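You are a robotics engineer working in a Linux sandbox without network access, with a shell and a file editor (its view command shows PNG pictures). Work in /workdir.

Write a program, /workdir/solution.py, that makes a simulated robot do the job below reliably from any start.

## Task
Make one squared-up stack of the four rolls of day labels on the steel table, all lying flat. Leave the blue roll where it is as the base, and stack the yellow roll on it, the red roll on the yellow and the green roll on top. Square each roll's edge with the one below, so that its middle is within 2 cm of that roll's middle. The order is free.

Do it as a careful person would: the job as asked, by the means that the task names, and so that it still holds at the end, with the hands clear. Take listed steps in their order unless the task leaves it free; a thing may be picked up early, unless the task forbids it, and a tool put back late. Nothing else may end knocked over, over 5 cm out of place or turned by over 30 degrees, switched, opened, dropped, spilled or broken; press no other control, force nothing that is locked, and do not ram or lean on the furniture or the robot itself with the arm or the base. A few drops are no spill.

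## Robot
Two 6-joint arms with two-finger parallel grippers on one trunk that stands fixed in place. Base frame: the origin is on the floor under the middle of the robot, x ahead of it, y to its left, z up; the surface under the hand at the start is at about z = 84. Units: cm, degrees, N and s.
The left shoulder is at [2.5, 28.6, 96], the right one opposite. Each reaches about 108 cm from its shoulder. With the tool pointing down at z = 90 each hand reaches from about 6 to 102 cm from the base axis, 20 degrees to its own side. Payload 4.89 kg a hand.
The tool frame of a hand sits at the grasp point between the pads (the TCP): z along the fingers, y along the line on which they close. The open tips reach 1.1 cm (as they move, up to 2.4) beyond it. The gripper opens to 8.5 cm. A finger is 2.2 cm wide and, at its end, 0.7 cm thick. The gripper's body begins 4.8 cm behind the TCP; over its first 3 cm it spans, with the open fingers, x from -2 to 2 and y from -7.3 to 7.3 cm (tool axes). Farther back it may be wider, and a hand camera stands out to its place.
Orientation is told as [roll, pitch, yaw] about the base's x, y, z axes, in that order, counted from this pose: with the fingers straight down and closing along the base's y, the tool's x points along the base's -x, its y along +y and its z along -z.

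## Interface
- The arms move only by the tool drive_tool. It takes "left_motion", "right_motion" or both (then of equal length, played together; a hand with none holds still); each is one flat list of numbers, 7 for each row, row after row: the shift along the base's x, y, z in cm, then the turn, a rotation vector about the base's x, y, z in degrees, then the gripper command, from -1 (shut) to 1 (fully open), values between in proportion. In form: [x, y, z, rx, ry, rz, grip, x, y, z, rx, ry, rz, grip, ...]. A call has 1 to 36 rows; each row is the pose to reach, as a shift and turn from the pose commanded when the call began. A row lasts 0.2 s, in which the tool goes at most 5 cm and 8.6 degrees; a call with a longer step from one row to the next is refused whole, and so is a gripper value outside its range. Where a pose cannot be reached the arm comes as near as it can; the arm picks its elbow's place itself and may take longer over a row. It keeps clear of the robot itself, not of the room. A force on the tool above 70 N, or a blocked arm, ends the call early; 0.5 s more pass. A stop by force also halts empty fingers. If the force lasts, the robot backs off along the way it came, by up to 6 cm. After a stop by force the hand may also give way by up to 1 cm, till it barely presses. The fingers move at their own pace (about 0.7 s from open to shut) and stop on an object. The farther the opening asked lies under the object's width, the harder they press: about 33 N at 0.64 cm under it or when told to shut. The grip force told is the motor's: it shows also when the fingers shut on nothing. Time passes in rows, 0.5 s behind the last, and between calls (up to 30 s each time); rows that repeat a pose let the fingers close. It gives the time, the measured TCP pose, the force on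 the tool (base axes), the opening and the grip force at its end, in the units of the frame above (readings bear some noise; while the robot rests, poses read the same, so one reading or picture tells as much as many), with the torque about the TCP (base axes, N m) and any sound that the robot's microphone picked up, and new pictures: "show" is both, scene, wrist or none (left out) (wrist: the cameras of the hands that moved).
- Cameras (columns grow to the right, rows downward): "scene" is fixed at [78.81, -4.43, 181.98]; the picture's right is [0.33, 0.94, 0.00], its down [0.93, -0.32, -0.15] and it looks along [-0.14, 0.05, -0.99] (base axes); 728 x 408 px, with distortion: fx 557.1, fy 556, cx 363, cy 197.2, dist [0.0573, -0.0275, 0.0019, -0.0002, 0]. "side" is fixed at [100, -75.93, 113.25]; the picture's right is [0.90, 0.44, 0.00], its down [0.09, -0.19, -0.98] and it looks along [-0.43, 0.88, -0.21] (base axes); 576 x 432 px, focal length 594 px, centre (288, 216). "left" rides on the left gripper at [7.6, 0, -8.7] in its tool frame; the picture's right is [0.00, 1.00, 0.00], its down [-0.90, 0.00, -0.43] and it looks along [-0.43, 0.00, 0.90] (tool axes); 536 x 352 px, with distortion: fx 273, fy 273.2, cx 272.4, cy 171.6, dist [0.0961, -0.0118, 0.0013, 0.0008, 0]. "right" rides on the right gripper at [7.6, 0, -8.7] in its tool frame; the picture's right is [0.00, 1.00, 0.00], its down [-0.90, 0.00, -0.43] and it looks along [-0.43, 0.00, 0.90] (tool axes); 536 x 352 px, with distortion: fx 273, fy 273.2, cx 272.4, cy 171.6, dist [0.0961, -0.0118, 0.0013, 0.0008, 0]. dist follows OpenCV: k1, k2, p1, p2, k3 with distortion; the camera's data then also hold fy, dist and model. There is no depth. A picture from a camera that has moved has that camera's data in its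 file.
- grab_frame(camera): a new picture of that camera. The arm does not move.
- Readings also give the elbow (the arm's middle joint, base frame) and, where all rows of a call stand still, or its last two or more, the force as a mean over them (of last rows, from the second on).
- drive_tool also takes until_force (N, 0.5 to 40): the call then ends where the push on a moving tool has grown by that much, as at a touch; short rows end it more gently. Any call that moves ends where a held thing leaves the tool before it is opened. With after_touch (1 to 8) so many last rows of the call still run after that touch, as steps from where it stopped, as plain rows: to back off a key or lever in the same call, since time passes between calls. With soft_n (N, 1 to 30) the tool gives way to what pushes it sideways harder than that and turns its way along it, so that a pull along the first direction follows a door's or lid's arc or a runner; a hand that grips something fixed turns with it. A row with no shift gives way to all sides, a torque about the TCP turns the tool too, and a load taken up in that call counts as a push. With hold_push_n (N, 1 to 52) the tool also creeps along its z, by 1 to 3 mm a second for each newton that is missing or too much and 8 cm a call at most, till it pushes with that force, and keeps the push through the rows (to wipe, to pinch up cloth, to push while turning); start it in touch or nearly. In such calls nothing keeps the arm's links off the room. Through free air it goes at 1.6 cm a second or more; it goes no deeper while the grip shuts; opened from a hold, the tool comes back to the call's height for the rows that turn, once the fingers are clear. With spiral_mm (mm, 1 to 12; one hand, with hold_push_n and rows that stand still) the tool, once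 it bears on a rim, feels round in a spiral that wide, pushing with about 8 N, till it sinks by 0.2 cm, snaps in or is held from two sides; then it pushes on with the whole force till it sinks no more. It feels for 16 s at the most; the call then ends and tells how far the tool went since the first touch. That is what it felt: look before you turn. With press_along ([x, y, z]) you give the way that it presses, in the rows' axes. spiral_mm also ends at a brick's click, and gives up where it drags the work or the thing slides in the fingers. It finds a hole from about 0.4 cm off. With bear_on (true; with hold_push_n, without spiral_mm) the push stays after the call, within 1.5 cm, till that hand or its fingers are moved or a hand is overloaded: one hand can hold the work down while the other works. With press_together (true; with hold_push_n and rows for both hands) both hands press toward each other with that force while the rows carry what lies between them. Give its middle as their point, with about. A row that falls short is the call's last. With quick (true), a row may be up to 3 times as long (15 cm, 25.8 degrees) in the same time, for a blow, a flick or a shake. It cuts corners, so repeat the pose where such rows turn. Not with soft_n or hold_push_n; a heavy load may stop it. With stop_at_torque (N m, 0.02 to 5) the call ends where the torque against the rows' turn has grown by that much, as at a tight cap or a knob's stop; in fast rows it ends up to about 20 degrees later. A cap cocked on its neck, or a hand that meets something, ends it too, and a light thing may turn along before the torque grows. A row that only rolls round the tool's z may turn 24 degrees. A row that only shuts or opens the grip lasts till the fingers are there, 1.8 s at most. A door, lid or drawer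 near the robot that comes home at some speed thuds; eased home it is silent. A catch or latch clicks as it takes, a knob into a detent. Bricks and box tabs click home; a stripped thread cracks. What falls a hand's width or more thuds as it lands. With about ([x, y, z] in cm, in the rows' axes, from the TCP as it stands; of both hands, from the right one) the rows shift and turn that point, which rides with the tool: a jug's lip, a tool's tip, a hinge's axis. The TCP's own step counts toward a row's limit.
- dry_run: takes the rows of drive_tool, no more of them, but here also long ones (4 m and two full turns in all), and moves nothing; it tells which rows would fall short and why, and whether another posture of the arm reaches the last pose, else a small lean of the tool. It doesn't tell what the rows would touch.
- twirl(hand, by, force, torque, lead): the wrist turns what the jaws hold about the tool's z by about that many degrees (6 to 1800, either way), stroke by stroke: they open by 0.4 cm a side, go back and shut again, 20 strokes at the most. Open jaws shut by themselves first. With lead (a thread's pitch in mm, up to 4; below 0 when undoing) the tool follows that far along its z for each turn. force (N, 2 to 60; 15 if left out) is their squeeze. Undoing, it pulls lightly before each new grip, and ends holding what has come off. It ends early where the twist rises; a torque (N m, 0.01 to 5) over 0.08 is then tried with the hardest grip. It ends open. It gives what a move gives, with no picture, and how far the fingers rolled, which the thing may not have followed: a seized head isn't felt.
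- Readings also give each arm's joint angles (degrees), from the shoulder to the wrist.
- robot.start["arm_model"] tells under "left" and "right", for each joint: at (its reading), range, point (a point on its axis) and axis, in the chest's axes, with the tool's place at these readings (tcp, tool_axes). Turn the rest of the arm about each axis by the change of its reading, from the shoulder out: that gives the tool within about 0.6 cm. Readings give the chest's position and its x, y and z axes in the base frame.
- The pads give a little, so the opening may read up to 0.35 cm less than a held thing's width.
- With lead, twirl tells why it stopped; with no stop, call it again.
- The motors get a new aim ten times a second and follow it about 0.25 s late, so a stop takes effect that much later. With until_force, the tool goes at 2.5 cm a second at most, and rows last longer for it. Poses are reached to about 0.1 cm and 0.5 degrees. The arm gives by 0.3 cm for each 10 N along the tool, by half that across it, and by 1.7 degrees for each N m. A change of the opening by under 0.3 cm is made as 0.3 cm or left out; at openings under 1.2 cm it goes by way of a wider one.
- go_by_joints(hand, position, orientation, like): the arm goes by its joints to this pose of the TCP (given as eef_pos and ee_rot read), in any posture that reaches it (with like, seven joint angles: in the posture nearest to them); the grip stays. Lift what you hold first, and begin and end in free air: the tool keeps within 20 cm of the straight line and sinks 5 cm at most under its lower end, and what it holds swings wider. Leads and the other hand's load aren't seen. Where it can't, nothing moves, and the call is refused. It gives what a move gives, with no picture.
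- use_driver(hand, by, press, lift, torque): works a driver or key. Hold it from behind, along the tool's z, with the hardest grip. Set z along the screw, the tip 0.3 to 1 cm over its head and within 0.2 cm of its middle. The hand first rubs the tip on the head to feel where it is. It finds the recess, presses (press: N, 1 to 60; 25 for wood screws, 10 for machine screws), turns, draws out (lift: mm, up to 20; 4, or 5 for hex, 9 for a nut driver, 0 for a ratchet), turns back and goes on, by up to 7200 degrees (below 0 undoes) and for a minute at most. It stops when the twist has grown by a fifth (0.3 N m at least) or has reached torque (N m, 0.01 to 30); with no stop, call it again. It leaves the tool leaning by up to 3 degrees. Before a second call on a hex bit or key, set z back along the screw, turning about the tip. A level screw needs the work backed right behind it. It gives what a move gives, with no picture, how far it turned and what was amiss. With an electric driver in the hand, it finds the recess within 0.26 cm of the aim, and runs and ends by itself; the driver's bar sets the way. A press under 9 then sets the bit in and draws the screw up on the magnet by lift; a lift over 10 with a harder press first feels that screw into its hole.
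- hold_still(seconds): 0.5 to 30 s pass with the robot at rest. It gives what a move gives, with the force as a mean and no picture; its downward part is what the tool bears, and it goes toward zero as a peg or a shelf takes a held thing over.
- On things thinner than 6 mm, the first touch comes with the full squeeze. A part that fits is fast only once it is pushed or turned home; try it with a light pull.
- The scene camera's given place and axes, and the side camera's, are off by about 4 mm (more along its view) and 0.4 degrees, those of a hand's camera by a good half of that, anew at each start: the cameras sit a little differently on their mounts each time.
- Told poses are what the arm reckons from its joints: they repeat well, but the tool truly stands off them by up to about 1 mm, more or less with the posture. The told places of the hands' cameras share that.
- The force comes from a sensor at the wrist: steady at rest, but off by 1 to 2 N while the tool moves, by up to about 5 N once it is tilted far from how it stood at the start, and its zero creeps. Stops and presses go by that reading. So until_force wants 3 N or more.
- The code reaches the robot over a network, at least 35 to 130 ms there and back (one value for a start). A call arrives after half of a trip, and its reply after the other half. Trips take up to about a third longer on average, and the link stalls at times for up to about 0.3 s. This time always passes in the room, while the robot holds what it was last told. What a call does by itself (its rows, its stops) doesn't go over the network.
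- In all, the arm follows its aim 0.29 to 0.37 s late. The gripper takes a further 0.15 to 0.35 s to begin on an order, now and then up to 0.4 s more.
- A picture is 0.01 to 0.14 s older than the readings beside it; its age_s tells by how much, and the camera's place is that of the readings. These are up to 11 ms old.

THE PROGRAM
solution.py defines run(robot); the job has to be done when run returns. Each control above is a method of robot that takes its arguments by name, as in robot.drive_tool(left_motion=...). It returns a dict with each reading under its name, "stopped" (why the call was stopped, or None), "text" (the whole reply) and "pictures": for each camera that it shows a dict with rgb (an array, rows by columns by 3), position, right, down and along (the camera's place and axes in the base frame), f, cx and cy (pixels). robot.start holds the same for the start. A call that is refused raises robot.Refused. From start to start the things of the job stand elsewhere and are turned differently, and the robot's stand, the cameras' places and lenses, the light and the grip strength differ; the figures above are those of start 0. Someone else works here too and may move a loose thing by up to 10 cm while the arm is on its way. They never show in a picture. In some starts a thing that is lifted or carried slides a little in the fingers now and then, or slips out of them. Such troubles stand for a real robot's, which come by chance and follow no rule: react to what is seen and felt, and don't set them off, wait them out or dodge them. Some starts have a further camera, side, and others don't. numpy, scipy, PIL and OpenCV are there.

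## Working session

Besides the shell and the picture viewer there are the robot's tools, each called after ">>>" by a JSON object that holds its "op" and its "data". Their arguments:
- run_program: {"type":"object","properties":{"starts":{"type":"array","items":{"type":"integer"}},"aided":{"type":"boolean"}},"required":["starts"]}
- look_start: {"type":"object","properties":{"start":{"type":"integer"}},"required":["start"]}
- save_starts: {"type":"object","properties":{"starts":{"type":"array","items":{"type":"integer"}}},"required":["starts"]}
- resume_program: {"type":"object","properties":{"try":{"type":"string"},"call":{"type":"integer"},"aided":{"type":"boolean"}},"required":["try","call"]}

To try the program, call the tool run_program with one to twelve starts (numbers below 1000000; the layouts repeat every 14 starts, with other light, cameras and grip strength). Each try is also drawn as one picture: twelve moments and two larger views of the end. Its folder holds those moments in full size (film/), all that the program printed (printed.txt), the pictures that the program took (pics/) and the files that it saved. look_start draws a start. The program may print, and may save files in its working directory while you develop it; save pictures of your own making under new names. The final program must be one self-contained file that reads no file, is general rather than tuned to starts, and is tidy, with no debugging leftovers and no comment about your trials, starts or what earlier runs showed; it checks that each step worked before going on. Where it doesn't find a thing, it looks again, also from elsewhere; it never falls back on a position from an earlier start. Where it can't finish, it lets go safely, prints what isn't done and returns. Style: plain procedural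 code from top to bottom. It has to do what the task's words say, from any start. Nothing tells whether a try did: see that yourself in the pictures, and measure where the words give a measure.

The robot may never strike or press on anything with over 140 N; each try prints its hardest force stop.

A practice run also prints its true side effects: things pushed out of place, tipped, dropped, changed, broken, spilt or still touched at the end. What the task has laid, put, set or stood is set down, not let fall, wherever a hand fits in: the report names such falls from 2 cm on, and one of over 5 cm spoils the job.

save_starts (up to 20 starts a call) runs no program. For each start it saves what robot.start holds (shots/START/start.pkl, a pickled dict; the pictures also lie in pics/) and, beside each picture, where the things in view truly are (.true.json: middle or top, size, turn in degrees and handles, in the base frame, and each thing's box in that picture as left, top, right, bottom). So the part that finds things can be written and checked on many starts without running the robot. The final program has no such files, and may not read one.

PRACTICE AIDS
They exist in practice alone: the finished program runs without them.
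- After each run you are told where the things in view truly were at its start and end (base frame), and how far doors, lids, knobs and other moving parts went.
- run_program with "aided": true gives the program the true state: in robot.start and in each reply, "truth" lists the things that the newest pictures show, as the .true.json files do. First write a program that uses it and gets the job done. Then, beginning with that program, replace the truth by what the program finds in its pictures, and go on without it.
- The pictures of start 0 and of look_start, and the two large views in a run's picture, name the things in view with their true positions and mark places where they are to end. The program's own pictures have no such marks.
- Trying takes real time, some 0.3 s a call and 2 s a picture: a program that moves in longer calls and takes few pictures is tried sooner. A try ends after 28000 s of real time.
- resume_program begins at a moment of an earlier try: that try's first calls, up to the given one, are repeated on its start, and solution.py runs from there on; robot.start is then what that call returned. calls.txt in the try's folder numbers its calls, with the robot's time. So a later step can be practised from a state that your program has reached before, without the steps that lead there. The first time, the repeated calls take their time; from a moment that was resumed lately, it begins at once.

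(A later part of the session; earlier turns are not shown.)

>>> {"op": "run_program", "data": {"starts": [0]}}

```text
start 0: the program ran to its end; ended at 157 s after 64 calls; force stops 0; side effects: none; picture: runs/005_start0/film.png
truly, at the start (base frame, cm): tuesday label roll middle [63.8, -27.5, 85.3], turned 143.0 degrees; monday label roll middle [79.4, -18.0, 85.3], turned 107.0 degrees; wednesday label roll middle [86.3, 24.1, 85.3], turned -33.0 degrees; friday label roll middle [78.4, -0.4, 85.3], turned 28.0 degrees
truly, at the end (base frame, cm): tuesday label roll middle [79.5, -18.1, 88.0], turned 143.0 degrees; monday label roll middle [79.4, -18.0, 85.3], turned 107.0 degrees; wednesday label roll middle [79.6, -17.9, 90.7], turned -33.0 degrees; friday label roll middle [79.7, -17.9, 93.4], turned 28.0 degrees
39] [-0.  0.  1.] [1.   1.   1.   0.41]
   117.4 right to [ 78.5  -0.4  90.1 190.   -0. ] err [-0.   -0.05  0.02  0.4  -0.1 ] F [-0.3, 0.3, 0.4] w 8.52 g 0.0   
   ring green [78.49 -0.41 86.39] [-0.  0.  1.] [1.   1.   1.   0.48]
   120.4 right to [ 78.5  -0.4  89.6 190.   -0. ] err [ 0.02  0.04 -0.02 -0.1  -0.4 ] F [0.1, 0.3, 0.6] w 8.52 g 0.0   
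   122.5 right to [ 78.5  -0.4  86.1 190.   -0. ] err [ 0.04  0.03 -0.   -0.1   0.4 ] F [-0.2, 0.3, 0.3] w 8.52 g 0.1 {'until_force': 5}  
   125.2 right to [ 78.5  -0.4  86.1 189.9   0.4] err [ 0.01  0.    0.02  0.   -0.1 ] F [-0.3, 0.5, 0.0] w 7.05 g 32.4   
   126.6 right to [ 78.5  -0.4  90.1 190.   -0. ] err [ 0.03 -0.05 -0.   -0.1   0.2 ] F [-0.4, 0.1, -0.6] w 7.05 g 32.9   
   128.5 right to [ 78.5  -0.5  98.2 189.9   0.2] err [-0.05  0.   -0.01  0.   -0.  ] F [-0.1, -0.1, -0.9] w 7.05 g 32.6   
   131.0 right to [ 85.2 -16.6  98.2 190.    0. ] err [-0.02 -0.02  0.   -0.1  -0.3 ] F [0.2, 0.6, -0.7] w 7.05 g 32.8   
   ring None [ 79.7  -17.93  91.72] [-0.  0.  1.] [0.83 1.   1.   0.25]
   grip [ 0.03  0.01 -0.21] [ 0.   0.  -0.6] [ 0.8  0.  -0. ] [0.85 1.   0.64 0.57]
   135.2 right to [ 79.7 -17.9  98.6 190.    0. ] err [-0.03  0.01  0.04 -0.1   0.1 ] F [0.1, 0.0, -0.4] w 7.05 g 32.5   
   137.2 right to [ 79.7 -17.9  95.3 190.    0. ] err [-0.01 -0.02 -0.04  0.4  -0.3 ] F [-0.3, 0.3, -0.4] w 7.05 g 32.5 {'until_force': 4}  
   140.8 right to [ 79.7 -17.9  93.8 190.    0. ] err [ 0.07  0.05  0.45 -0.1   0.2 ] F [0.1, 0.2, 0.9] w 7.05 g 32.6 {'until_force': 3.5} stopped in row 14 (right hand): the force on the tool changed by as much as was asked; the commanded pose now lies on the row's line, as far along as the tool got 
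   142.1 right to [ 79.8 -17.9  94.2 189.9   0.2] err [ 0.   -0.01  0.    0.    0.  ] F [0.2, 0.4, 0.2] w 8.52 g 0.0   
   144.2 right to [ 79.7 -17.9 104.6 190.    0. ] err [-0.01  0.01  0.02 -0.1   0.2 ] F [-0.2, 0.2, -0.1] w 8.52 g 0.0   
   ring green [ 79.81 -17.9   94.47] [-0.  0.  1.] [1.   1.   1.   0.39]
   149.6 right to [ 69.6 -19.7 113.2 190.  -12.4] err [ 0.01 -0.04 -0.    0.08 -0.2 ] F [1.0, 1.0, 0.0] w 8.52 g 0.0   
   ring green [ 79.81 -17.94  94.59] [-0.  0.  1.] [0.82 1.   1.   0.42]
   156.7 right to [ 38.  -28.6 108.  180.    0. ] err [-0.09  0.03 -0.04 -0.2  -0.  ] F [0.1, 0.1, 0.2] w 8.52 g 0.1   
4 {'blue': array([ 79.55, -18.  ,  86.7 ]), 'yellow': array([ 79.42, -17.78,  89.4 ]), 'red': array([ 79.7 , -17.93,  92.1 ]), 'green': array([ 79.81, -17.9 ,  94.8 ])}
```

```bash
cd /workdir; ls runs/005_start0 runs/005_start0/pics; cut -c1-210 runs/005_start0/printed.txt | head -75; head -8 runs/005_start0/calls.txt | cut -c1-200
```

```text
runs/005_start0:
calls.txt
film
film.png
pics
printed.txt
solution.py

runs/005_start0/pics:
000_left.json
000_left.png
000_right.json
000_right.png
000_scene.json
000_scene.png
000_side.json
000_side.png
004_scene.json
004_scene.png
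006_left.json
006_left.png
010_right.json
010_right.png
013_right.json
013_right.png
015_right.json
015_right.png
018_right.json
018_right.png
025_right.json
025_right.png
033_right.json
033_right.png
037_left.json
037_left.png
040_left.json
040_left.png
048_left.json
048_left.png
056_left.json
056_left.png
060_right.json
060_right.png
063_right.json
063_right.png
071_right.json
071_right.png
079_right.json
079_right.png
081_right.json
081_right.png
{'score': np.float64(1577.7135806959122), 'yaw': np.float64(0.0), 'axes': array([[ 1., -0.,  0.],
       [ 0.,  1.,  0.],
       [ 0.,  0.,  1.]]), 'corner': array([ 54.5, -49. ,   0. ])} {'left': array([ 38. ,  28.6, 108. , 180. ,   0. ]), 'right': array([ 38. , -28.6, 108. , 180. ,   0. ])}
     7.0 left to [ 38.   28.6 108.  180.    0. ] err [-0.02 -0.03 -0.04  0.1  -0.  ] F [0.1, -0.2, 0.2] w 8.52 g 0.1   
     9.6 right to [ 38.  -28.6 108.  180.    0. ] err [-0.02 -0.01  0.02 -0.1   0.  ] F [0.5, -0.1, -0.3] w 8.52 g 0.1   
survey [array([85.5, 23.1, 86.7]), array([77.7, -1. , 86.7]), array([ 78.7, -18.4,  86.7]), array([ 63.3, -27.9,  86.7])]
    14.5 left to [ 75.1  23.1 105.1 180.  -12.4] err [ 0.02  0.05  0.02 -0.02  0.3 ] F [-1.2, 0.1, 0.0] w 8.52 g 0.0   
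   ring red [86.02 24.29 86.62] [-0. -0.  1.] [0.85 1.   1.   0.46]
   ring green [78.32 -0.2  86.65] [-0. -0.  1.] [0.6  1.   0.79 0.27]
    20.1 left to [ 38.   28.6 108.  180.    0. ] err [-0.01  0.03  0.04 -0.1  -0.3 ] F [0.2, 0.1, 0.2] w 8.52 g 0.0   
    23.7 right to [ 68.5 -20.2 105.1 190.  -12.4] err [-0.06  0.02 -0.04 -0.12  0.3 ] F [0.1, 1.0, 0.0] w 8.52 g 0.0   
   ring blue [ 79.57 -18.04  86.46] [-0. -0.  1.] [0.82 1.   1.   0.4 ]
   ring green [78.61 -0.5  86.48] [-0. -0.  1.] [0.78 1.   1.   0.51]
    28.0 right to [ 52.9 -27.9 105.1 180.  -12.4] err [ 0.06 -0.   -0.03  0.4  -0.2 ] F [0.5, 0.9, 0.0] w 8.52 g 0.1   
   ring yellow [ 63.88 -27.56  86.54] [-0.  0.  1.] [1.   1.   1.   0.43]
   ring blue [ 79.61 -18.12  86.43] [-0. -0.  1.] [0.72 1.   1.   0.5 ]
   ring green [78.4  -0.74 86.62] [-0. -0.  1.] [0.57 1.   0.99 0.59]
plan yellow blue [ 79.57023229 -18.04444885  86.7       ] (np.float64(0.039108846677883), 'right', {'axis': array([ 0.,  0., -1.]), 'top': array([ 0. ,  0. , -0.6])}, np.float64(185.0))
    32.5 right to [ 63.9 -27.6  96.1 185.   -0. ] err [ 0.04 -0.02 -0.01 -0.    0.1 ] F [-0.6, 0.3, 0.1] w 8.52 g 0.1   
   ring yellow [ 63.93 -27.53  86.34] [-0.  0.  1.] [1.   1.   1.   0.37]
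   ring blue [ 79.56 -18.08  86.39] [-0. -0.  1.] [0.55 1.   1.   0.4 ]
    35.9 right to [ 63.9 -27.5  90.1 185.   -0. ] err [-0.03  0.02  0.04  0.   -0.3 ] F [0.0, 0.1, 0.3] w 8.52 g 0.1   
   ring yellow [ 63.92 -27.51  86.37] [-0.  0.  1.] [1.   1.   1.   0.34]
    37.9 right to [ 63.9 -27.5  89.6 185.   -0. ] err [-0.02 -0.02  0.    0.    0.4 ] F [-0.3, 0.3, 0.4] w 8.52 g 0.2   
    40.0 right to [ 63.9 -27.5  86.1 185.   -0. ] err [ 0.03 -0.01  0.03  0.   -0.3 ] F [0.1, 0.1, -0.1] w 8.52 g 0.0 {'until_force': 5}  
    42.3 right to [ 64.  -27.5  86.1 185.   -0.3] err [ 0.   -0.01  0.01  0.    0.  ] F [-0.2, 0.2, -0.1] w 7.05 g 32.3   
    43.8 right to [ 63.9 -27.5  90.1 185.   -0. ] err [-0.01 -0.02 -0.03 -0.    0.2 ] F [-0.4, 0.3, -0.8] w 7.05 g 32.9   
    46.9 right to [ 85.4 -17.6  92.8 185.    0. ] err [ 0.05  0.08 -0.03 -0.   -0.2 ] F [-0.4, 0.1, -0.7] w 7.05 g 32.2   
   ring None [ 79.55 -18.    86.32] [-0.  0.  1.] [0.82 1.   1.   0.25]
   grip [ 0.04  0.04 -0.27] [ 0.   0.  -0.6] [-0.1  0.   0.3] [0.75 1.   0.64 0.59]
    49.3 right to [ 79.6 -18.   93.1 185.    0. ] err [-0.03 -0.02  0.03  0.   -0.  ] F [-0.5, 0.0, -1.0] w 7.05 g 32.4   
    51.3 right to [ 79.6 -18.   89.8 185.    0. ] err [-0.04  0.02 -0.01  0.   -0.  ] F [0.2, 0.5, -0.5] w 7.05 g 32.5 {'until_force': 4}  
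    54.6 right to [ 79.6 -18.   88.3 185.    0. ] err [ 0.08 -0.01  0.49  0.   -0.  ] F [-0.1, -0.1, 1.2] w 7.05 g 31.9 {'until_force': 3.5} stopped in row 14 (right hand): the force on the tool changed by as m
    55.9 right to [ 79.7 -18.   88.8 185.   -0. ] err [0.   0.01 0.   0.   0.2 ] F [0.0, 0.0, 0.5] w 8.52 g 0.2   
    58.0 right to [ 79.6 -18.   99.1 185.    0. ] err [-0.06 -0.01  0.02  0.   -0.  ] F [0.0, -0.3, -0.3] w 8.52 g 0.0   
   ring yellow [ 79.62 -18.07  89.07] [-0. -0.  1.] [1.   1.   1.   0.39]
   ring green [78.52 -0.54 86.45] [-0. -0.  1.] [0.63 1.   0.97 0.47]
plan red yellow [ 79.61919616 -18.06928759  89.4       ] (np.float64(1.7498910719093923), 'left', {'axis': array([-0.5      ,  0.       , -0.8660254]), 'top': array([-0.13552904,  0.        , -0.23474319])}, np
    65.1 right to [ 38.  -28.6 108.  180.    0. ] err [ 0.02 -0.04 -0.02 -0.   -0.3 ] F [0.1, 0.6, 0.6] w 8.52 g 0.1   
    70.0 left to [ 83.8  25.6  96.1 150.  -30. ] err [-0.07 -0.03  0.01  0.15  0.2 ] F [-1.3, -0.5, 0.3] w 8.52 g 0.0   
   ring red [86.2  24.4  86.46] [-0. -0.  1.] [0.85 1.   0.98 0.32]
    73.4 left to [ 85.3  24.9  90.3 150.  -30. ] err [ 0.06 -0.04 -0.06 -0.3  -0.2 ] F [-0.9, -0.2, 0.8] w 8.52 g 0.0   
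   ring red [86.2  24.39 86.49] [-0. -0.  1.] [0.8  1.   0.93 0.29]
    75.5 left to [ 85.4  24.8  89.8 150.  -30. ] err [0.03 0.02 0.03 0.2  0.2 ] F [-1.0, -0.3, 1.0] w 8.52 g 0.1   
    77.6 left to [ 86.2  24.4  86.4 150.  -30. ] err [-0.03  0.    0.03  0.15 -0.1 ] F [-1.0, -0.7, 0.7] w 8.52 g 0.0 {'until_force': 5}  
    79.5 left to [ 86.2  24.4  86.5 150.2 -30.1] err [ 0.    0.02  0.01 -0.25  0.  ] F [-1.1, -0.7, 0.8] w 7.2 g 32.5   
    81.0 left to [ 86.2  24.4  90.4 150.  -30. ] err [-0.    0.01  0.   -0.15 -0.1 ] F [-0.9, -0.5, -0.9] w 7.2 g 32.6   
    85.7 left to [ 82.5 -19.7  95.8 150.  -30. ] err [-0.02  0.03 -0.06 -0.15 -0.1 ] F [-1.1, -0.3, -0.6] w 7.2 g 32.8   
   ring None [ 79.42 -17.78  89.2 ] [-0.  0.  1.] [0.72 1.   0.88 0.4 ]
   grip not seen
    89.0 left to [ 79.4 -17.8  95.8 150.  -30. ] err [ 0.06 -0.09  0.11  0.4   0.3 ] F [-0.5, -0.5, -0.4] w 7.2 g 32.6   
    91.0 left to [ 79.4 -17.8  92.5 150.  -30. ] err [ 0.01  0.02 -0.06 -0.15 -0.1 ] F [-0.8, -0.5, 0.0] w 7.2 g 32.8 {'until_force': 4}  
    93.6 left to [ 79.4 -17.8  91.  150.  -30. ] err [-0.05  0.04  0.83 -0.1  -0.1 ] F [-0.8, -0.5, 1.5] w 7.2 g 33.1 {'until_force': 3.5} stopped in row 10 (left hand): the force on the tool changed by as much
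    95.3 left to [ 79.4 -17.7  91.9 149.9 -30.1] err [0. 0. 0. 0. 0.] F [-1.1, -0.5, 0.8] w 8.49 g 0.0   
    97.2 left to [ 77.2 -16.5 101.5 150.  -30. ] err [-0.04 -0.02 -0.02 -0.1  -0.1 ] F [-1.0, -0.5, -0.2] w 8.49 g 0.1   
   ring red [ 79.48 -17.59  91.87] [-0. -0.  1.] [0.82 1.   1.   0.37]
plan green red [ 79.47967628 -17.59190781  92.1       ] (np.float64(0.06731760739878373), 'right', {'axis': array([ 0.,  0., -1.]), 'top': array([ 0. ,  0. , -0.6])}, np.float64(190.0))
   106.8 left to [ 38.   28.6 108.  180.    0. ] err [0.05 0.02 0.03 0.5  0.  ] F [-0.3, -0.4, 0.0] w 8.49 g 0.1   
   112.1 right to [ 78.5  -0.5  96.1 190.   -0. ] err [-0.05  0.    0.01 -0.1   0.2 ] F [-0.4, 0.5, 0.0] w 8.52 g 0.0   
   ring green [78.54 -0.43 86.39] [-0.  0.  1.] [1.   1.   1.   0.41]
   117.4 right to [ 78.5  -0.4  90.1 190.   -0. ] err [-0.   -0.05  0.02  0.4  -0.1 ] F [-0.3, 0.3, 0.4] w 8.52 g 0.0   
   ring green [78.49 -0.41 86.39] [-0.  0.  1.] [1.   1.   1.   0.48]
   120.4 right to [ 78.5  -0.4  89.6 190.   -0. ] err [ 0.02  0.04 -0.02 -0.1  -0.4 ] F [0.1, 0.3, 0.6] w 8.52 g 0.0   
   122.5 right to [ 78.5  -0.4  86.1 190.   -0. ] err [ 0.04  0.03 -0.   -0.1   0.4 ] F [-0.2, 0.3, 0.3] w 8.52 g 0.1 {'until_force': 5}  
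   125.2 right to [ 78.5  -0.4  86.1 189.9   0.4] err [ 0.01  0.    0.02  0.   -0.1 ] F [-0.3, 0.5, 0.0] w 7.05 g 32.4   
   126.6 right to [ 78.5  -0.4  90.1 190.   -0. ] err [ 0.03 -0.05 -0.   -0.1   0.2 ] F [-0.4, 0.1, -0.6] w 7.05 g 32.9   
   128.5 right to [ 78.5  -0.5  98.2 189.9   0.2] err [-0.05  0.   -0.01  0.   -0.  ] F [-0.1, -0.1, -0.9] w 7.05 g 32.6   
   131.0 right to [ 85.2 -16.6  98.2 190.    0. ] err [-0.02 -0.02  0.   -0.1  -0.3 ] F [0.2, 0.6, -0.7] w 7.05 g 32.8   
   ring None [ 79.7  -17.93  91.72] [-0.  0.  1.] [0.83 1.   1.   0.25]
   grip [ 0.03  0.01 -0.21] [ 0.   0.  -0.6] [ 0.8  0.  -0. ] [0.85 1.   0.64 0.57]
   135.2 right to [ 79.7 -17.9  98.6 190.    0. ] err [-0.03  0.01  0.04 -0.1   0.1 ] F [0.1, 0.0, -0.4] w 7.05 g 32.5   
   137.2 right to [ 79.7 -17.9  95.3 190.    0. ] err [-0.01 -0.02 -0.04  0.4  -0.3 ] F [-0.3, 0.3, -0.4] w 7.05 g 32.5 {'until_force': 4}  
   140.8 right to [ 79.7 -17.9  93.8 190.    0. ] err [ 0.07  0.05  0.45 -0.1   0.2 ] F [0.1, 0.2, 0.9] w 7.05 g 32.6 {'until_force': 3.5} stopped in row 14 (right hand): the force on the tool changed by as muc
   142.1 right to [ 79.8 -17.9  94.2 189.9   0.2] err [ 0.   -0.01  0.    0.    0.  ] F [0.2, 0.4, 0.2] w 8.52 g 0.0   
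   144.2 right to [ 79.7 -17.9 104.6 190.    0. ] err [-0.01  0.01  0.02 -0.1   0.2 ] F [-0.2, 0.2, -0.1] w 8.52 g 0.0   
1 7.0 s drive_tool
2 9.6 s drive_tool
3 9.7 s grab_frame
4 14.5 s drive_tool
5 14.6 s grab_frame
6 20.1 s drive_tool
7 23.7 s drive_tool
8 23.8 s grab_frame
```

View /workdir/runs/005_start0/film.png

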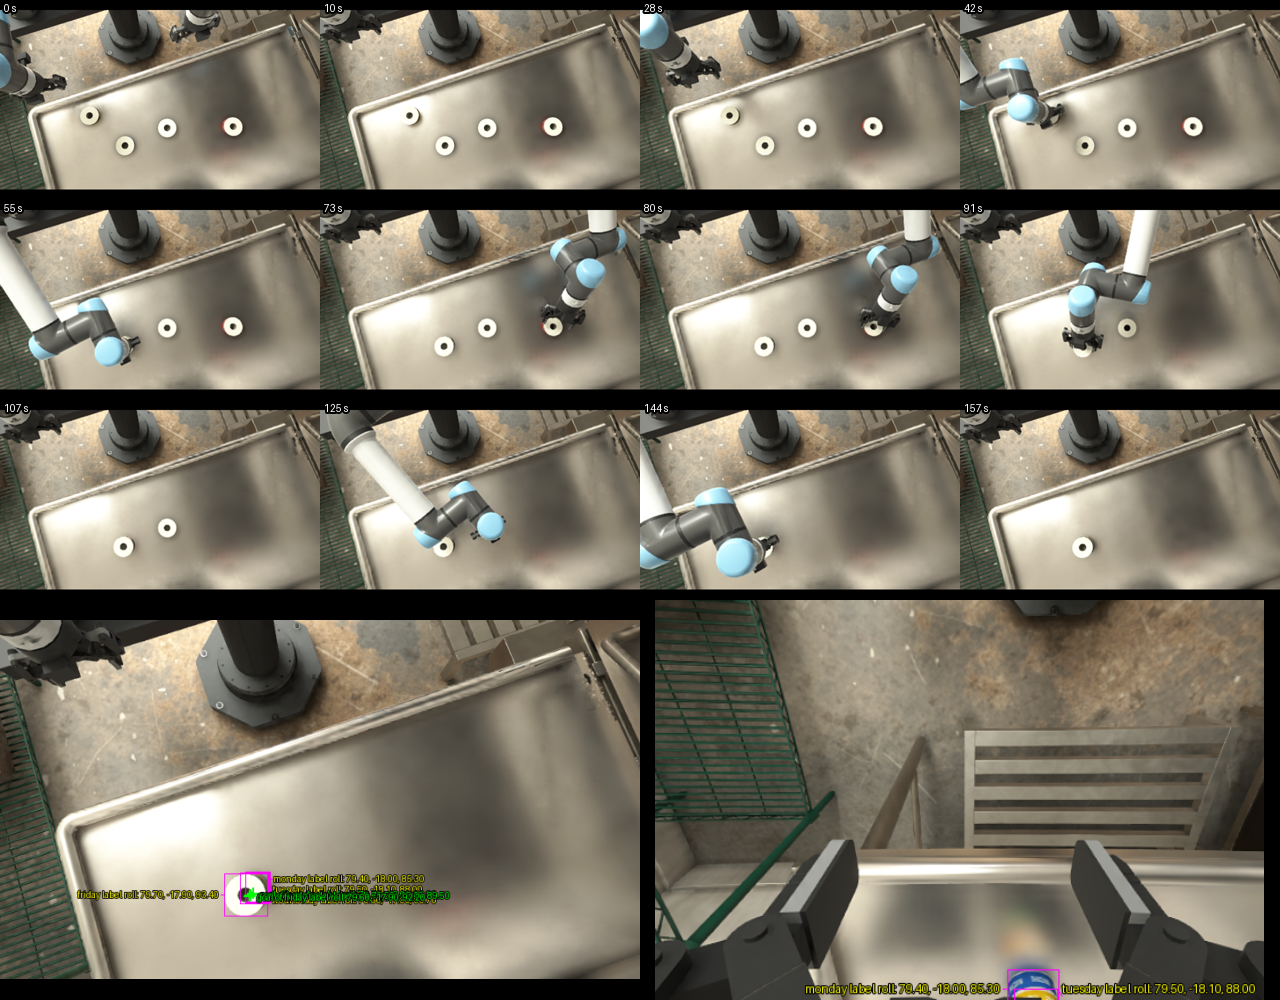

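```bash
cd /workdir; cat > mont.py <<'E'
import sys,cv2,numpy as np
def mont(files,cols=3,w=440,out='/workdir/pics/o.png'):
    ims=[]
    for f in files:
        im=cv2.imread(f); h=int(w*352/536); im=cv2.resize(im,(w,h),interpolation=cv2.INTER_AREA)
        cv2.putText(im,f.split('/')[-3][-12:]+' '+f.split('/')[-1][:-4],(4,14),0,.45,(0,0,255),1); ims.append(im)
    while len(ims)%cols: ims.append(ims[0]*0)
    cv2.imwrite(out,np.vstack([np.hstack(ims[i:i+cols]) for i in range(0,len(ims),cols)]))
if __name__=='__main__': mont(sys.argv[1:])
E
cd runs/005_start0/pics; python3 ../../../mont.py $PWD/{018_right,025_right,040_left,048_left,071_right,081_right}.png
```

```text
(no output)
```

View /workdir/pics/o.png

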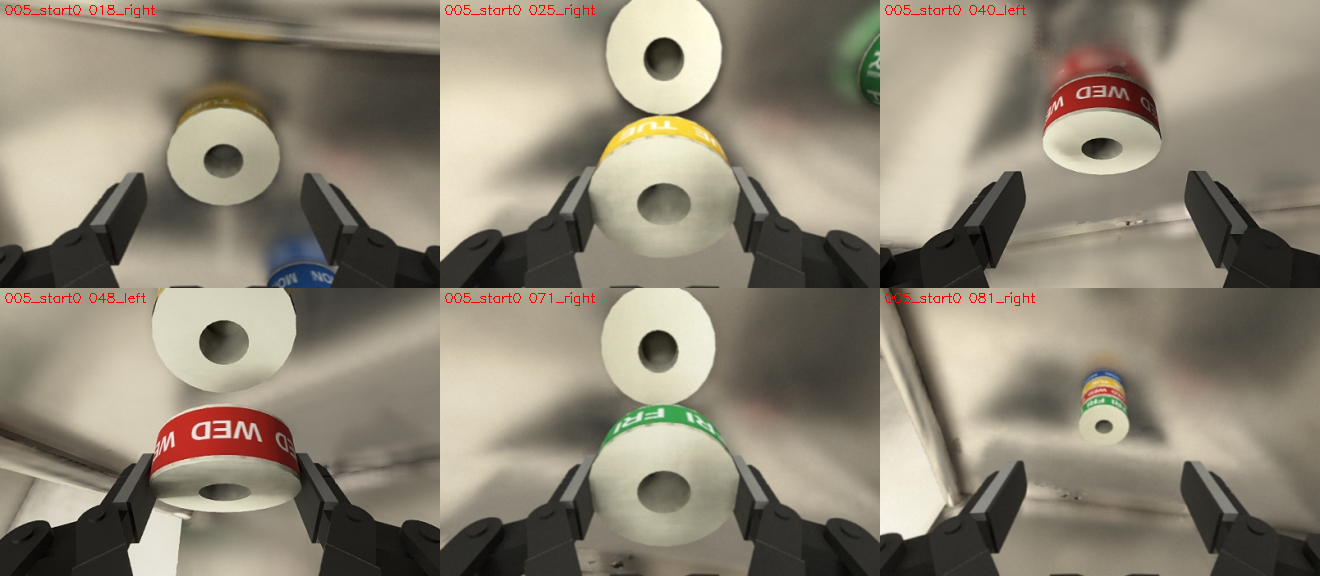

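>>> {"op": "run_program", "data": {"starts": [1,2,3,4,5,6]}}

```text
start 1: the program ran to its end; ended at 99 s after 30 calls; force stops 0; side effects: none; picture: runs/006_start1/film.png
truly, at the start (base frame, cm): tuesday label roll middle [25.1, -70.6, 85.3], turned 25.0 degrees; monday label roll middle [39.0, -47.0, 85.3], turned 138.0 degrees; wednesday label roll middle [65.6, -27.3, 85.3], turned 157.0 degrees; friday label roll middle [58.2, -73.5, 85.3], turned 1.0 degrees
truly, at the end (base frame, cm): tuesday label roll middle [25.1, -70.6, 85.3], turned 25.0 degrees; monday label roll middle [39.0, -47.0, 85.3], turned 138.0 degrees; wednesday label roll middle [65.6, -27.3, 85.3], turned 157.0 degrees; friday label roll middle [58.2, -73.5, 85.3], turned 1.0 degrees
truly, parts that move: dishwasher lift door slides from 0 (shut) to 440 (open) mm: 0 at the start, 0 to 0 on the way, 0 at the end
01] [-0.  0.  1.] [0.95 0.92 1.   0.36]
    30.2 right to [ 27.1 -60.8 105.1  80.  -12.4] err [ 0.03  0.03 -0.11 -0.12 -0.2 ] F [-0.4, -0.7, 0.4] w 8.53 g 0.0   
   ring yellow [ 25.29 -70.57  86.9 ] [0. 0. 1.] [1.   1.   1.   0.25]
    35.3 right to [ 33.8 -38.5 105.1 120.  -12.4] err [ 0.07  0.03  0.06  0.04 -0.  ] F [0.4, -0.5, 0.0] w 8.53 g 0.1   
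   ring None [ 39.01 -46.79  87.04] [-0.  0.  1.] [1.   1.   1.   0.33]
   ring green [ 57.87 -72.67  87.4 ] [-0.  0.  1.] [0.82 1.   1.   0.49]
   ring yellow [ 25.19 -70.87  86.65] [-0.  0.  1.] [0.58 0.88 0.69 0.33]
    44.0 right to [  38.  -110.9  105.1  110.   -12.4] err [-0.03  0.03 -0.03  0.18 -0.  ] F [0.0, -0.1, 0.6] w 8.53 g 0.0   
    50.7 right to [ 18.8 -69.8 105.1  80.  -12.4] err [-0.04 -0.06  0.03 -0.04  0.1 ] F [0.5, -0.8, 0.0] w 8.53 g 0.1   
   ring yellow [ 25.25 -70.63  86.88] [-0.  0.  1.] [1.   1.   1.   0.35]
    54.7 right to [ 34.4 -91.7 105.1 110.  -12.4] err [-0.01  0.05  0.02 -0.12 -0.1 ] F [0.5, -0.6, -0.5] w 8.53 g 0.1   
    61.2 right to [ 33.4 -50.6 105.1 110.  -12.4] err [ 0.03 -0.05 -0.05 -0.12 -0.2 ] F [0.9, -0.9, -0.1] w 8.53 g 0.1   
   ring None [ 39.11 -46.95  86.8 ] [-0.  0.  1.] [1.   1.   1.   0.26]
   ring yellow [ 25.27 -70.47  86.88] [0. 0. 1.] [0.85 0.77 0.81 0.26]
    67.0 right to [ 51.3 -73.9 105.1 130.  -12.4] err [ 0.04  0.   -0.01  0.18  0.4 ] F [-0.3, -1.1, -0.3] w 8.53 g 0.1   
   ring None [ 58.3  -73.37  86.84] [-0.  0.  1.] [0.97 1.   1.   0.29]
    73.7 right to [ 46.7 -39.  105.1 170.  -12.4] err [-0.04  0.03  0.06 -0.09 -0.1 ] F [0.1, -1.7, 0.0] w 8.53 g 0.0   
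   ring green [ 58.32 -73.34  86.87] [-0.  0.  1.] [0.45 0.9  0.77 0.46]
   ring red [ 65.38 -27.29  87.13] [-0. -0.  1.] [0.62 0.73 0.76 0.46]
    79.5 right to [ 68.9 -57.  105.1 150.  -12.4] err [-0.01  0.05 -0.02  0.04  0.1 ] F [-0.7, -0.1, 0.2] w 8.53 g 0.1   
   ring green [ 58.32 -73.36  86.79] [-0.  0.  1.] [0.75 1.   0.98 0.25]
    86.1 right to [ 65.2 -24.4 105.1 190.  -12.4] err [ 0.04 -0.03 -0.04 -0.04 -0.  ] F [0.2, -1.1, -1.0] w 8.53 g 0.0   
   ring red [ 65.62 -27.22  86.88] [-0. -0.  1.] [1.   1.   1.   0.29]
    91.7 right to [ 86.2 -42.2 105.1 170.  -12.4] err [-0.03 -0.01  0.02  0.1  -0.1 ] F [0.3, -1.4, 0.2] w 8.53 g 0.2   
    99.0 right to [ 31.5 -18.5 108.  200.    0. ] err [ 0.05 -0.02  0.07 -0.4  -0.2 ] F [0.9, -0.7, -1.1] w 8.53 g 0.0   
0 {'red': array([ 65.62, -27.22,  86.7 ]), 'green': array([ 58.3 , -73.37,  86.7 ]), 'yellow': array([ 25.25, -70.63,  86.7 ])}

start 2: the program ran to its end; ended at 216 s after 83 calls; force stops 0; side effects: none; picture: runs/006_start2/film.png
truly, at the start (base frame, cm): tuesday label roll middle [76.5, -32.1, 85.3], turned -110.0 degrees; monday label roll middle [97.9, -12.1, 85.3], turned -114.0 degrees; wednesday label roll middle [70.9, 12.6, 85.3], turned 32.0 degrees; friday label roll middle [90.3, -36.6, 85.3], turned 134.0 degrees
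truly, at the end (base frame, cm): tuesday label roll middle [97.9, -12.1, 88.0], turned -111.0 degrees; monday label roll middle [97.9, -12.1, 85.3], turned -114.0 degrees; wednesday label roll middle [97.8, -12.1, 90.7], turned 39.0 degrees; friday label roll middle [97.8, -12.0, 93.4], turned 85.0 degrees
 165.0 right to [ 90.1 -37.4  89.8  90.   30. ] err [-0.06  0.03  0.01 -0.45 -0.1 ] F [1.8, -0.2, 1.3] w 8.53 g 0.1   
   167.2 right to [ 90.1 -36.5  86.4  90.   30. ] err [ 0.02 -0.04  0.04 -0.05  0.2 ] F [2.0, 0.5, 1.0] w 8.53 g 0.1 {'until_force': 5}  
   169.1 right to [ 90.1 -36.6  86.5  89.9  30.2] err [-0.01 -0.02  0.02  0.05 -0.  ] F [1.8, 0.4, 1.0] w 6.97 g 35.5   
   170.6 right to [ 90.1 -36.5  90.4  90.   30. ] err [ 0.03  0.05 -0.06  0.    0.2 ] F [2.3, 0.1, -0.5] w 6.97 g 35.2   
   174.0 right to [ 90.3 -18.5  98.5  40.   30. ] err [-0.02  0.01  0.02  0.   -0.2 ] F [1.3, -0.2, -0.7] w 6.97 g 35.8   
   ring red [ 97.63 -11.8   92.14] [ 0. -0.  1.] [1.   1.   0.96 0.34]
   grip [ 0.08 -0.24 -0.21] [ 0.14  0.   -0.23] [29.8 30.  -0.1] [0.67 1.   0.94 0.25]
   178.9 right to [ 97.8 -12.   98.6  40.   30. ] err [-0.01 -0.02 -0.02  0.05 -0.2 ] F [1.3, 0.0, -0.5] w 6.97 g 35.9   
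   180.9 right to [ 97.8 -12.   95.3  40.   30. ] err [ 0.02 -0.03  0.06  0.05 -0.1 ] F [1.6, 0.5, -0.3] w 6.97 g 35.7 {'until_force': 4}  
   183.5 right to [ 97.8 -12.   93.8  40.   30. ] err [ 0.01 -0.04  0.82  0.1   0.5 ] F [1.9, 0.1, 1.3] w 6.97 g 35.6 {'until_force': 3.5} stopped in row 10 (right hand): the force on the tool changed by as much as was asked; the commanded pose now lies on the row's line, as far along as the tool got 
   185.2 right to [ 97.8 -12.   94.6  40.1  30.5] err [0.   0.   0.01 0.   0.  ] F [1.4, 0.0, 0.5] w 8.53 g 0.0   
   187.2 right to [ 95.8 -13.6 104.2  40.   30. ] err [ 0.03  0.05  0.02  0.1  -0.1 ] F [1.4, 0.1, -0.6] w 8.53 g 0.0   
   ring None [ 97.65 -11.75  94.76] [-0. -0.  1.] [1.   1.   1.   0.21]
   194.2 right to [ 67.7 -17.7 110.6  40.6  29.9] err [-0.05 -0.   -0.02 -0.23  0.1 ] F [2.0, 0.4, 0.0] w 8.53 g 0.1   
   198.9 right to [ 67.7 -17.7 110.6 114.9   2.8] err [-0.01  0.02 -0.01  0.06 -0.4 ] F [1.0, -0.4, 0.3] w 8.53 g 0.0   
   203.6 right to [ 67.7 -17.7 110.6 189.5 -24.4] err [ 0.   -0.05 -0.01 -0.15  0.1 ] F [0.8, 0.0, -0.7] w 8.53 g 0.0   
   206.1 right to [ 83.9 -14.2 110.6 190.  -24.4] err [ 0.04  0.07 -0.03 -0.12  0.1 ] F [0.4, 0.4, -0.1] w 8.53 g 0.1   
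   ring green [ 97.68 -12.26  94.84] [-0.  0.  1.] [0.73 1.   1.   0.39]
   216.0 right to [ 38.  -28.6 108.  180.    0. ] err [-0.05 -0.03  0.08 -0.   -0.1 ] F [0.9, -0.2, 0.2] w 8.53 g 0.1   
4 {'blue': array([ 97.86, -12.26,  86.7 ]), 'yellow': array([ 97.88, -12.17,  89.4 ]), 'red': array([ 97.63, -11.8 ,  92.1 ]), 'green': array([ 97.65, -11.75,  94.8 ])}

start 3: the program ran to its end; ended at 328 s after 121 calls; force stops 0; side effects: none; picture: runs/006_start3/film.png
truly, at the start (base frame, cm): tuesday label roll middle [92.5, -38.0, 85.3], turned -150.0 degrees; monday label roll middle [100.1, 11.5, 85.3], turned -54.0 degrees; wednesday label roll middle [85.0, 12.9, 85.3], turned 77.0 degrees; friday label roll middle [101.0, -13.1, 85.3], turned -149.0 degrees
truly, at the end (base frame, cm): tuesday label roll middle [100.0, 11.7, 88.0], turned 140.0 degrees; monday label roll middle [100.1, 11.5, 85.3], turned -54.0 degrees; wednesday label roll middle [100.2, 11.9, 90.7], turned 77.0 degrees; friday label roll middle [100.4, 11.9, 93.4], turned 0.0 degrees
  ring None [66.14 -1.72 86.53] [-0. -0.  1.] [1.   1.   1.   0.23]
   278.3 left to [ 67.   -1.1  89.8 215.   35. ] err [-0.08  0.06 -0.04 -0.03  0.1 ] F [0.1, -1.0, 0.0] w 8.48 g 0.1   
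   280.4 left to [ 66.1  -1.7  86.4 215.   35. ] err [ 0.02  0.    0.03 -0.11 -0.2 ] F [0.5, -1.0, -0.1] w 8.48 g 0.1 {'until_force': 5}  
   282.4 left to [ 66.2  -1.7  86.5 214.9  34.8] err [ 0.   -0.01  0.03  0.09  0.2 ] F [-0.3, -0.9, 2.4] w 7.16 g 30.4   
   283.9 left to [ 66.1  -1.7  90.4 215.   35. ] err [-0.01  0.01 -0.06 -0.09  0.  ] F [0.9, -1.4, -1.1] w 7.16 g 30.1   
   289.8 left to [ 91.3  18.2  98.5 325.   35. ] err [ 0.09 -0.05  0.02 -0.04 -0.1 ] F [-0.5, -2.0, -0.4] w 7.16 g 31.0   
   ring red [100.19  11.94  92.06] [-0. -0.  1.] [1.   1.   1.   0.23]
   grip not seen
   294.3 left to [100.2  11.9  98.5 325.   35. ] err [-0.11  0.04 -0.01 -0.03  0.  ] F [-0.2, -1.6, -0.5] w 7.16 g 30.8   
   296.4 left to [100.2  11.9  95.2 325.   35. ] err [ 0.08  0.01  0.01 -0.03  0.1 ] F [-0.4, -1.5, -0.4] w 7.16 g 30.8 {'until_force': 4}  
   298.9 left to [100.2  11.9  93.7 325.   35. ] err [ 0.02 -0.    0.93  0.01  0.  ] F [0.3, -2.2, 1.1] w 7.16 g 30.5 {'until_force': 3.5} stopped in row 10 (left hand): the force on the tool changed by as much as was asked; the commanded pose now lies on the row's line, as far along as the tool got 
   300.2 left to [100.2  11.9  94.7 325.   35. ] err [-0.01 -0.01  0.01 -0.04  0.1 ] F [0.0, -1.9, 0.4] w 8.53 g 0.1   
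   302.1 left to [ 97.7  13.7 104.1 325.   35. ] err [-0.09 -0.03  0.    0.   -0.3 ] F [0.0, -1.6, 0.1] w 8.53 g 0.1   
   ring None [100.46  12.    94.66] [-0. -0.  1.] [1.   0.97 1.   0.2 ]
   307.8 left to [ 67.9  18.1 110.6 324.7  34.7] err [0.03 0.04 0.   0.33 0.  ] F [0.4, -1.9, 0.3] w 8.53 g 0.1   
   312.5 left to [ 67.9  18.1 110.6 247.7   5.1] err [ 0.02 -0.   -0.03 -0.08  0.25] F [-0.1, -0.9, 0.1] w 8.53 g 0.0   
   317.2 left to [ 67.9  18.1 110.6 170.3 -24.4] err [ 0.03 -0.06 -0.07  0.03 -0.1 ] F [0.3, -1.0, 0.1] w 8.53 g 0.0   
   319.9 left to [ 86.7  14.4 110.6 170.  -24.4] err [-0.01  0.06  0.05 -0.06 -0.1 ] F [-0.5, -0.7, 0.3] w 8.53 g 0.0   
   ring green [100.39  11.83  94.91] [-0. -0.  1.] [0.73 1.   1.   0.45]
   327.5 left to [ 38.   28.6 108.  180.    0. ] err [ 0.01  0.03  0.02  0.1  -0.2 ] F [0.2, -0.7, -0.2] w 8.53 g 0.0   
4 {'blue': array([100.05,  11.53,  86.7 ]), 'yellow': array([100.05,  11.75,  89.4 ]), 'red': array([100.19,  11.94,  92.1 ]), 'green': array([100.46,  12.  ,  94.8 ])}

start 4: the program ran to its end; ended at 256 s after 95 calls; force stops 0; side effects: none; picture: runs/006_start4/film.png
truly, at the start (base frame, cm): tuesday label roll middle [81.9, 1.9, 85.3], turned -45.0 degrees; monday label roll middle [82.8, 33.7, 85.3], turned -139.0 degrees; wednesday label roll middle [68.2, 34.4, 85.3], turned -65.0 degrees; friday label roll middle [93.0, 17.4, 85.3], turned 52.0 degrees; dishwasher lift door middle [65.5, 75.5, 112.1], slid to 0.0 (shut 0.0, open 44.0)
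truly, at the end (base frame, cm): tuesday label roll middle [82.8, 33.7, 88.0], turned -46.0 degrees; monday label roll middle [82.8, 33.7, 85.3], turned -139.0 degrees; wednesday label roll middle [82.2, 33.6, 90.7], turned -80.0 degrees; friday label roll middle [82.2, 33.6, 93.4], turned 53.0 degrees
truly, parts that move: dishwasher lift door slides from 0 (shut) to 440 (open) mm: 0 at the start, 0 to 0 on the way, 0 at the end
12.4] err [-0.03  0.06 -0.04  0.    0.  ] F [0.0, 0.5, 0.0] w 8.53 g 0.1   
   ring green [82.37 33.32 94.77] [-0. -0.  1.] [0.75 1.   1.   0.48]
   169.3 left to [ 72.3  31.8 110.5 190.  -12.4] err [ 0.02 -0.09 -0.03  0.    0.  ] F [0.1, 0.6, -0.3] w 8.53 g 0.1   
   ring green [82.31 33.32 94.8 ] [-0. -0.  1.] [0.9  1.   1.   0.47]
   173.9 left to [ 72.3  31.8 113.2 190.  -12.4] err [0.05 0.04 0.02 0.   0.  ] F [-0.3, 0.7, -0.4] w 8.53 g 0.1   
   ring green [82.36 33.32 94.77] [-0. -0.  1.] [0.88 1.   1.   0.46]
   180.5 left to [ 38.   28.6 108.  180.    0. ] err [-0.03  0.01  0.03  0.1   0.1 ] F [0.0, 0.4, 0.0] w 8.53 g 0.1   
   183.6 right to [ 58.7 -38.7 105.1 170.  -12.4] err [ 0.02 -0.05  0.03  0.1   0.1 ] F [-0.5, -0.8, -0.6] w 8.53 g 0.0   
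   189.6 right to [ 88.7 -38.7 105.1 170.  -12.4] err [ 0.01  0.09 -0.04  0.1   0.1 ] F [-0.9, -1.7, -0.6] w 8.53 g 0.0   
   198.2 right to [ 59.2 -16.1 105.1 200.  -12.4] err [-0.03 -0.04 -0.   -0.3  -0.4 ] F [-0.6, -1.2, 0.5] w 8.53 g 0.0   
   206.4 right to [ 88.7 -14.3 105.1 190.  -12.4] err [0.01 0.01 0.01 0.16 0.2 ] F [-0.3, -1.3, 0.2] w 8.53 g 0.1   
   215.7 right to [ 38.  -28.6 108.  180.    0. ] err [ 0.02  0.02  0.04  0.2  -0.2 ] F [0.3, -0.4, 0.7] w 8.53 g 0.0   
   218.8 left to [ 58.7  17.3 105.1 170.  -12.4] err [-0.05 -0.03 -0.06  0.11  0.1 ] F [-0.3, 0.7, -0.3] w 8.53 g 0.0   
   226.3 left to [ 88.7  17.3 105.1 170.  -12.4] err [0.03 0.02 0.06 0.06 0.2 ] F [-0.1, 0.9, -0.8] w 8.53 g 0.1   
   232.8 left to [ 59.2  37.9 109.1 200.  -12.4] err [-0.03  0.02  0.02 -0.31 -0.2 ] F [0.2, 0.6, -0.3] w 8.53 g 0.0   
   234.2 left to [ 59.2  37.9 105.1 200.  -12.4] err [ 0.06 -0.03 -0.05  0.17 -0.4 ] F [0.1, 0.3, -0.2] w 8.53 g 0.0   
   239.7 left to [ 59.2  34.5 105.  196.5 -12.8] err [-0.06 -0.02 -0.04  0.2   0.3 ] F [-0.2, 0.8, 0.0] w 8.53 g 0.1   
   242.1 left to [ 59.2  34.5 105.  223.7 -24.4] err [-0.    0.11  0.07 -0.39  0.2 ] F [-0.5, 0.6, 0.1] w 8.53 g 0.0   
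   245.6 left to [ 88.3  32.5 102.5 220.  -24.4] err [-0.04 -0.13 -0.04  0.18 -0.  ] F [-0.6, 0.8, -0.1] w 8.53 g 0.0   
   ring None [82.57 33.61 94.74] [0. 0. 1.] [0.77 1.   0.98 0.42]
   250.6 left to [ 88.2  32.4 108.  220.2 -24.4] err [ 0.03  0.05  0.05 -0.04  0.  ] F [-1.0, 0.9, -0.5] w 8.53 g 0.1   
   255.9 left to [ 38.   28.6 108.  180.    0. ] err [ 0.   0.   0.  -0.  -0.1] F [0.2, 0.0, 0.3] w 8.53 g 0.0   
1 {'blue': array([83.1, 33.7, 86.7]), 'red': array([82.57, 33.61, 92.1 ]), 'green': array([82.57, 33.61, 94.8 ])}

start 5: the program ran to its end; ended at 639 s after 190 calls; force stops 0; side effects: none; picture: runs/006_start5/film.png
truly, at the start (base frame, cm): tuesday label roll middle [83.0, -41.3, 85.3], turned -153.0 degrees; monday label roll middle [89.2, -29.1, 85.3], turned -150.0 degrees; wednesday label roll middle [62.2, 10.4, 85.3], turned 25.0 degrees; friday label roll middle [103.3, 4.2, 85.3], turned 118.0 degrees
truly, at the end (base frame, cm): tuesday label roll middle [89.2, -29.2, 88.0], turned -148.0 degrees; monday label roll middle [89.2, -29.1, 85.3], turned -150.0 degrees; wednesday label roll middle [89.3, -29.2, 90.7], turned 25.0 degrees; friday label roll middle [103.3, 4.2, 85.3], turned 118.0 degrees
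truly, parts that move: dishwasher lift door slides from 0 (shut) to 440 (open) mm: 0 at the start, 0 to 0 on the way, 0 at the end
  4.03  86.26] [-0.  0.  1.] [1.   1.   0.89 0.24]
   569.1 left to [101.8   5.   90.  325.   50. ] err [-0.05 -0.03 -0.02  0.18 -0.5 ] F [2.7, 0.8, 0.3] w 8.51 g 0.0   
The green roll is not where it was.
   574.8 left to [ 65.8  13.1 102.5 324.7  49.5] err [0.03 0.01 0.09 0.14 0.2 ] F [3.9, 0.3, 0.2] w 8.51 g 0.0   
   579.7 left to [ 65.8  13.2 102.5 247.7  12.7] err [ 0.03  0.01 -0.07 -0.11  0.05] F [0.0, 0.0, -0.5] w 8.51 g 0.0   
   584.5 left to [ 65.8  13.1 102.5 170.5 -24.4] err [0.   0.01 0.01 0.35 0.1 ] F [1.8, 0.4, -0.6] w 8.51 g 0.2   
   587.6 left to [ 89.4   6.5 102.5 170.  -24.4] err [ 0.    0.   -0.04 -0.2  -0.  ] F [1.6, -0.1, -0.5] w 8.51 g 0.1   
   ring green [103.56   4.23  86.71] [-0. -0.  1.] [0.78 1.   1.   0.48]
plan green None [66.5  2.5 84. ] (np.float64(4.747665491497406), 'left', {'axis': array([ 0.76604444,  0.        , -0.64278761]), 'top': array([ 0.2656271,  0.       , -0.2228876])}, np.float64(325.0))
   594.5 left to [ 65.9  13.4 102.4 170.5 -24.4] err [-0.03 -0.05 -0.02 -0.23 -0.1 ] F [2.4, 0.0, -0.4] w 8.51 g 0.1   
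   599.4 left to [ 65.9  13.4 102.4 247.3  12.7] err [ 0.04  0.04  0.05  0.05 -0.15] F [-0.3, 0.3, 0.3] w 8.51 g 0.0   
   604.2 left to [ 65.9  13.4 102.4 324.3  50. ] err [-0.03 -0.01  0.03  0.12  0.1 ] F [2.8, 0.5, -0.5] w 8.51 g 0.1   
   608.3 left to [ 99.7   6.5  95.4 325.   50. ] err [-0.01  0.06 -0.05 -0.27 -0.1 ] F [2.5, 1.0, 0.7] w 8.51 g 0.1   
   ring None [103.12   4.04  86.25] [-0.  0.  1.] [1.   1.   0.91 0.24]
   611.9 left to [101.7   5.   90.  325.   50. ] err [-0.04 -0.06  0.08  0.17  0.3 ] F [2.9, 1.2, 0.2] w 8.51 g 0.0   
The green roll is not where it was.
   617.5 left to [ 65.8  13.1 102.5 324.7  50.3] err [ 0.04  0.05 -0.06  0.19 -0.2 ] F [3.3, 1.0, 0.2] w 8.51 g 0.0   
   622.4 left to [ 65.8  13.2 102.5 247.7  12.8] err [-0.01  0.   -0.01 -0.2   0.15] F [-1.0, -0.1, -0.3] w 8.51 g 0.0   
   627.3 left to [ 65.8  13.1 102.5 170.5 -24.4] err [ 0.01 -0.    0.06  0.24 -0.2 ] F [1.8, 0.7, -0.8] w 8.51 g 0.1   
   630.4 left to [ 89.3   6.5 102.5 170.  -24.4] err [ 0.02 -0.   -0.02 -0.26  0.3 ] F [1.4, -0.1, 0.2] w 8.51 g 0.0   
   ring green [103.62   4.24  86.67] [-0. -0.  1.] [0.8  1.   1.   0.48]
   638.8 left to [ 38.   28.6 108.  180.    0. ] err [ 0.03 -0.03 -0.03  0.3  -0.3 ] F [0.2, 0.0, -0.8] w 8.51 g 0.0   
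3 {'green': array([103.12,   4.04,  86.7 ]), 'blue': array([ 89.38, -29.12,  86.7 ]), 'yellow': array([ 89.39, -29.15,  89.4 ]), 'red': array([ 89.4 , -29.15,  92.1 ])}

start 6: the program ran to its end; ended at 173 s after 67 calls; force stops 0; side effects: none; picture: runs/006_start6/film.png
truly, at the start (base frame, cm): tuesday label roll middle [70.2, -30.9, 85.3], turned 174.0 degrees; monday label roll middle [87.7, 11.7, 85.3], turned 90.0 degrees; wednesday label roll middle [80.2, 1.8, 85.3], turned -86.0 degrees; friday label roll middle [97.2, 14.6, 85.3], turned 180.0 degrees
truly, at the end (base frame, cm): tuesday label roll middle [87.8, 11.8, 88.0], turned 174.0 degrees; monday label roll middle [87.7, 11.7, 85.3], turned 90.0 degrees; wednesday label roll middle [88.0, 11.8, 90.7], turned -87.0 degrees; friday label roll middle [87.9, 11.9, 93.4], turned -140.0 degrees
01  0.23  0.  ] F [-0.3, 2.3, 0.0] w 8.53 g 0.0   
   126.1 left to [ 97.3  14.7  86.4 275.   45. ] err [ 0.   -0.04 -0.01 -0.35  0.2 ] F [0.0, 2.2, 0.6] w 8.53 g 0.1 {'until_force': 5}  
   128.1 left to [ 97.3  14.6  86.4 274.7  45.2] err [ 0.01  0.01  0.02  0.07 -0.2 ] F [-0.7, 2.2, 0.2] w 7.15 g 42.5   
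   129.6 left to [ 97.3  14.7  90.4 275.   45. ] err [0.03 0.09 0.04 0.23 0.  ] F [-0.2, 1.4, -0.5] w 7.15 g 42.6   
   131.4 left to [ 97.3  14.8  94.4 275.2  45. ] err [ 0.01 -0.03 -0.06  0.    0.  ] F [0.1, 1.3, -1.1] w 7.15 g 41.8   
   134.1 left to [ 81.2  17.2 102.5 275.2  45. ] err [-0.07 -0.01 -0.03  0.    0.  ] F [0.0, 1.8, -0.7] w 7.15 g 42.4   
   137.1 left to [ 81.2  17.2 102.5 312.1  45. ] err [ 0.08 -0.03  0.1  -0.1   0.  ] F [0.0, 1.7, -2.2] w 7.15 g 42.5   
   138.8 left to [ 78.6  21.3  98.5 315.   45. ] err [-0.05 -0.02  0.01 -0.33  0.  ] F [0.6, 1.4, -2.0] w 7.15 g 42.6   
   ring red [87.98 11.9  92.13] [0. 0. 1.] [0.93 1.   1.   0.25]
   grip [ 0.26 -0.13 -0.09] [ 0.22  0.   -0.22] [44.5 45.  -0.3] [0.8  1.   0.57 0.24]
   143.7 left to [ 87.8  11.9  98.5 315.   45. ] err [-0.05 -0.04 -0.04  0.17  0.  ] F [-0.4, 1.5, -2.7] w 7.15 g 42.2   
   145.8 left to [ 87.8  11.9  95.2 315.   45. ] err [ 0.02  0.05 -0.01  0.17  0.  ] F [0.3, 1.9, -1.9] w 7.15 g 42.6 {'until_force': 4}  
   148.7 left to [ 87.8  11.9  93.7 315.   45. ] err [0.06 0.04 0.76 0.2  0.  ] F [0.8, 1.6, -0.2] w 7.15 g 42.5 {'until_force': 3.5} stopped in row 11 (left hand): the force on the tool changed by as much as was asked; the commanded pose now lies on the row's line, as far along as the tool got 
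   150.5 left to [ 87.9  11.9  94.5 315.2  45. ] err [0. 0. 0. 0. 0.] F [0.4, 1.4, -1.1] w 8.53 g 0.0   
   152.6 left to [ 85.1  14.6 103.8 315.   45. ] err [-0.06 -0.05  0.   -0.2   0.1 ] F [0.1, 1.9, -2.0] w 8.53 g 0.0   
   ring None [87.93 11.91 94.75] [-0.  0.  1.] [1.   1.   1.   0.21]
   159.9 left to [ 81.4  14.1 108.5 242.4  16.4] err [ 0.05  0.02 -0.04  0.06 -0.15] F [0.1, 0.0, 1.3] w 8.53 g 0.0   
   164.4 left to [ 77.7  13.7 113.2 170.  -12.4] err [-0.07  0.02 -0.    0.29  0.1 ] F [0.2, 0.3, -1.7] w 8.53 g 0.1   
   ring green [87.96 12.03 94.94] [-0. -0.  1.] [0.9  1.   1.   0.39]
   172.6 left to [ 38.   28.6 108.  180.    0. ] err [ 0.09 -0.03  0.05 -0.   -0.2 ] F [0.5, 0.0, -0.6] w 8.53 g 0.1   
4 {'blue': array([87.83, 11.72, 86.7 ]), 'yellow': array([87.99, 11.82, 89.4 ]), 'red': array([87.98, 11.9 , 92.1 ]), 'green': array([87.93, 11.91, 94.8 ])}
```

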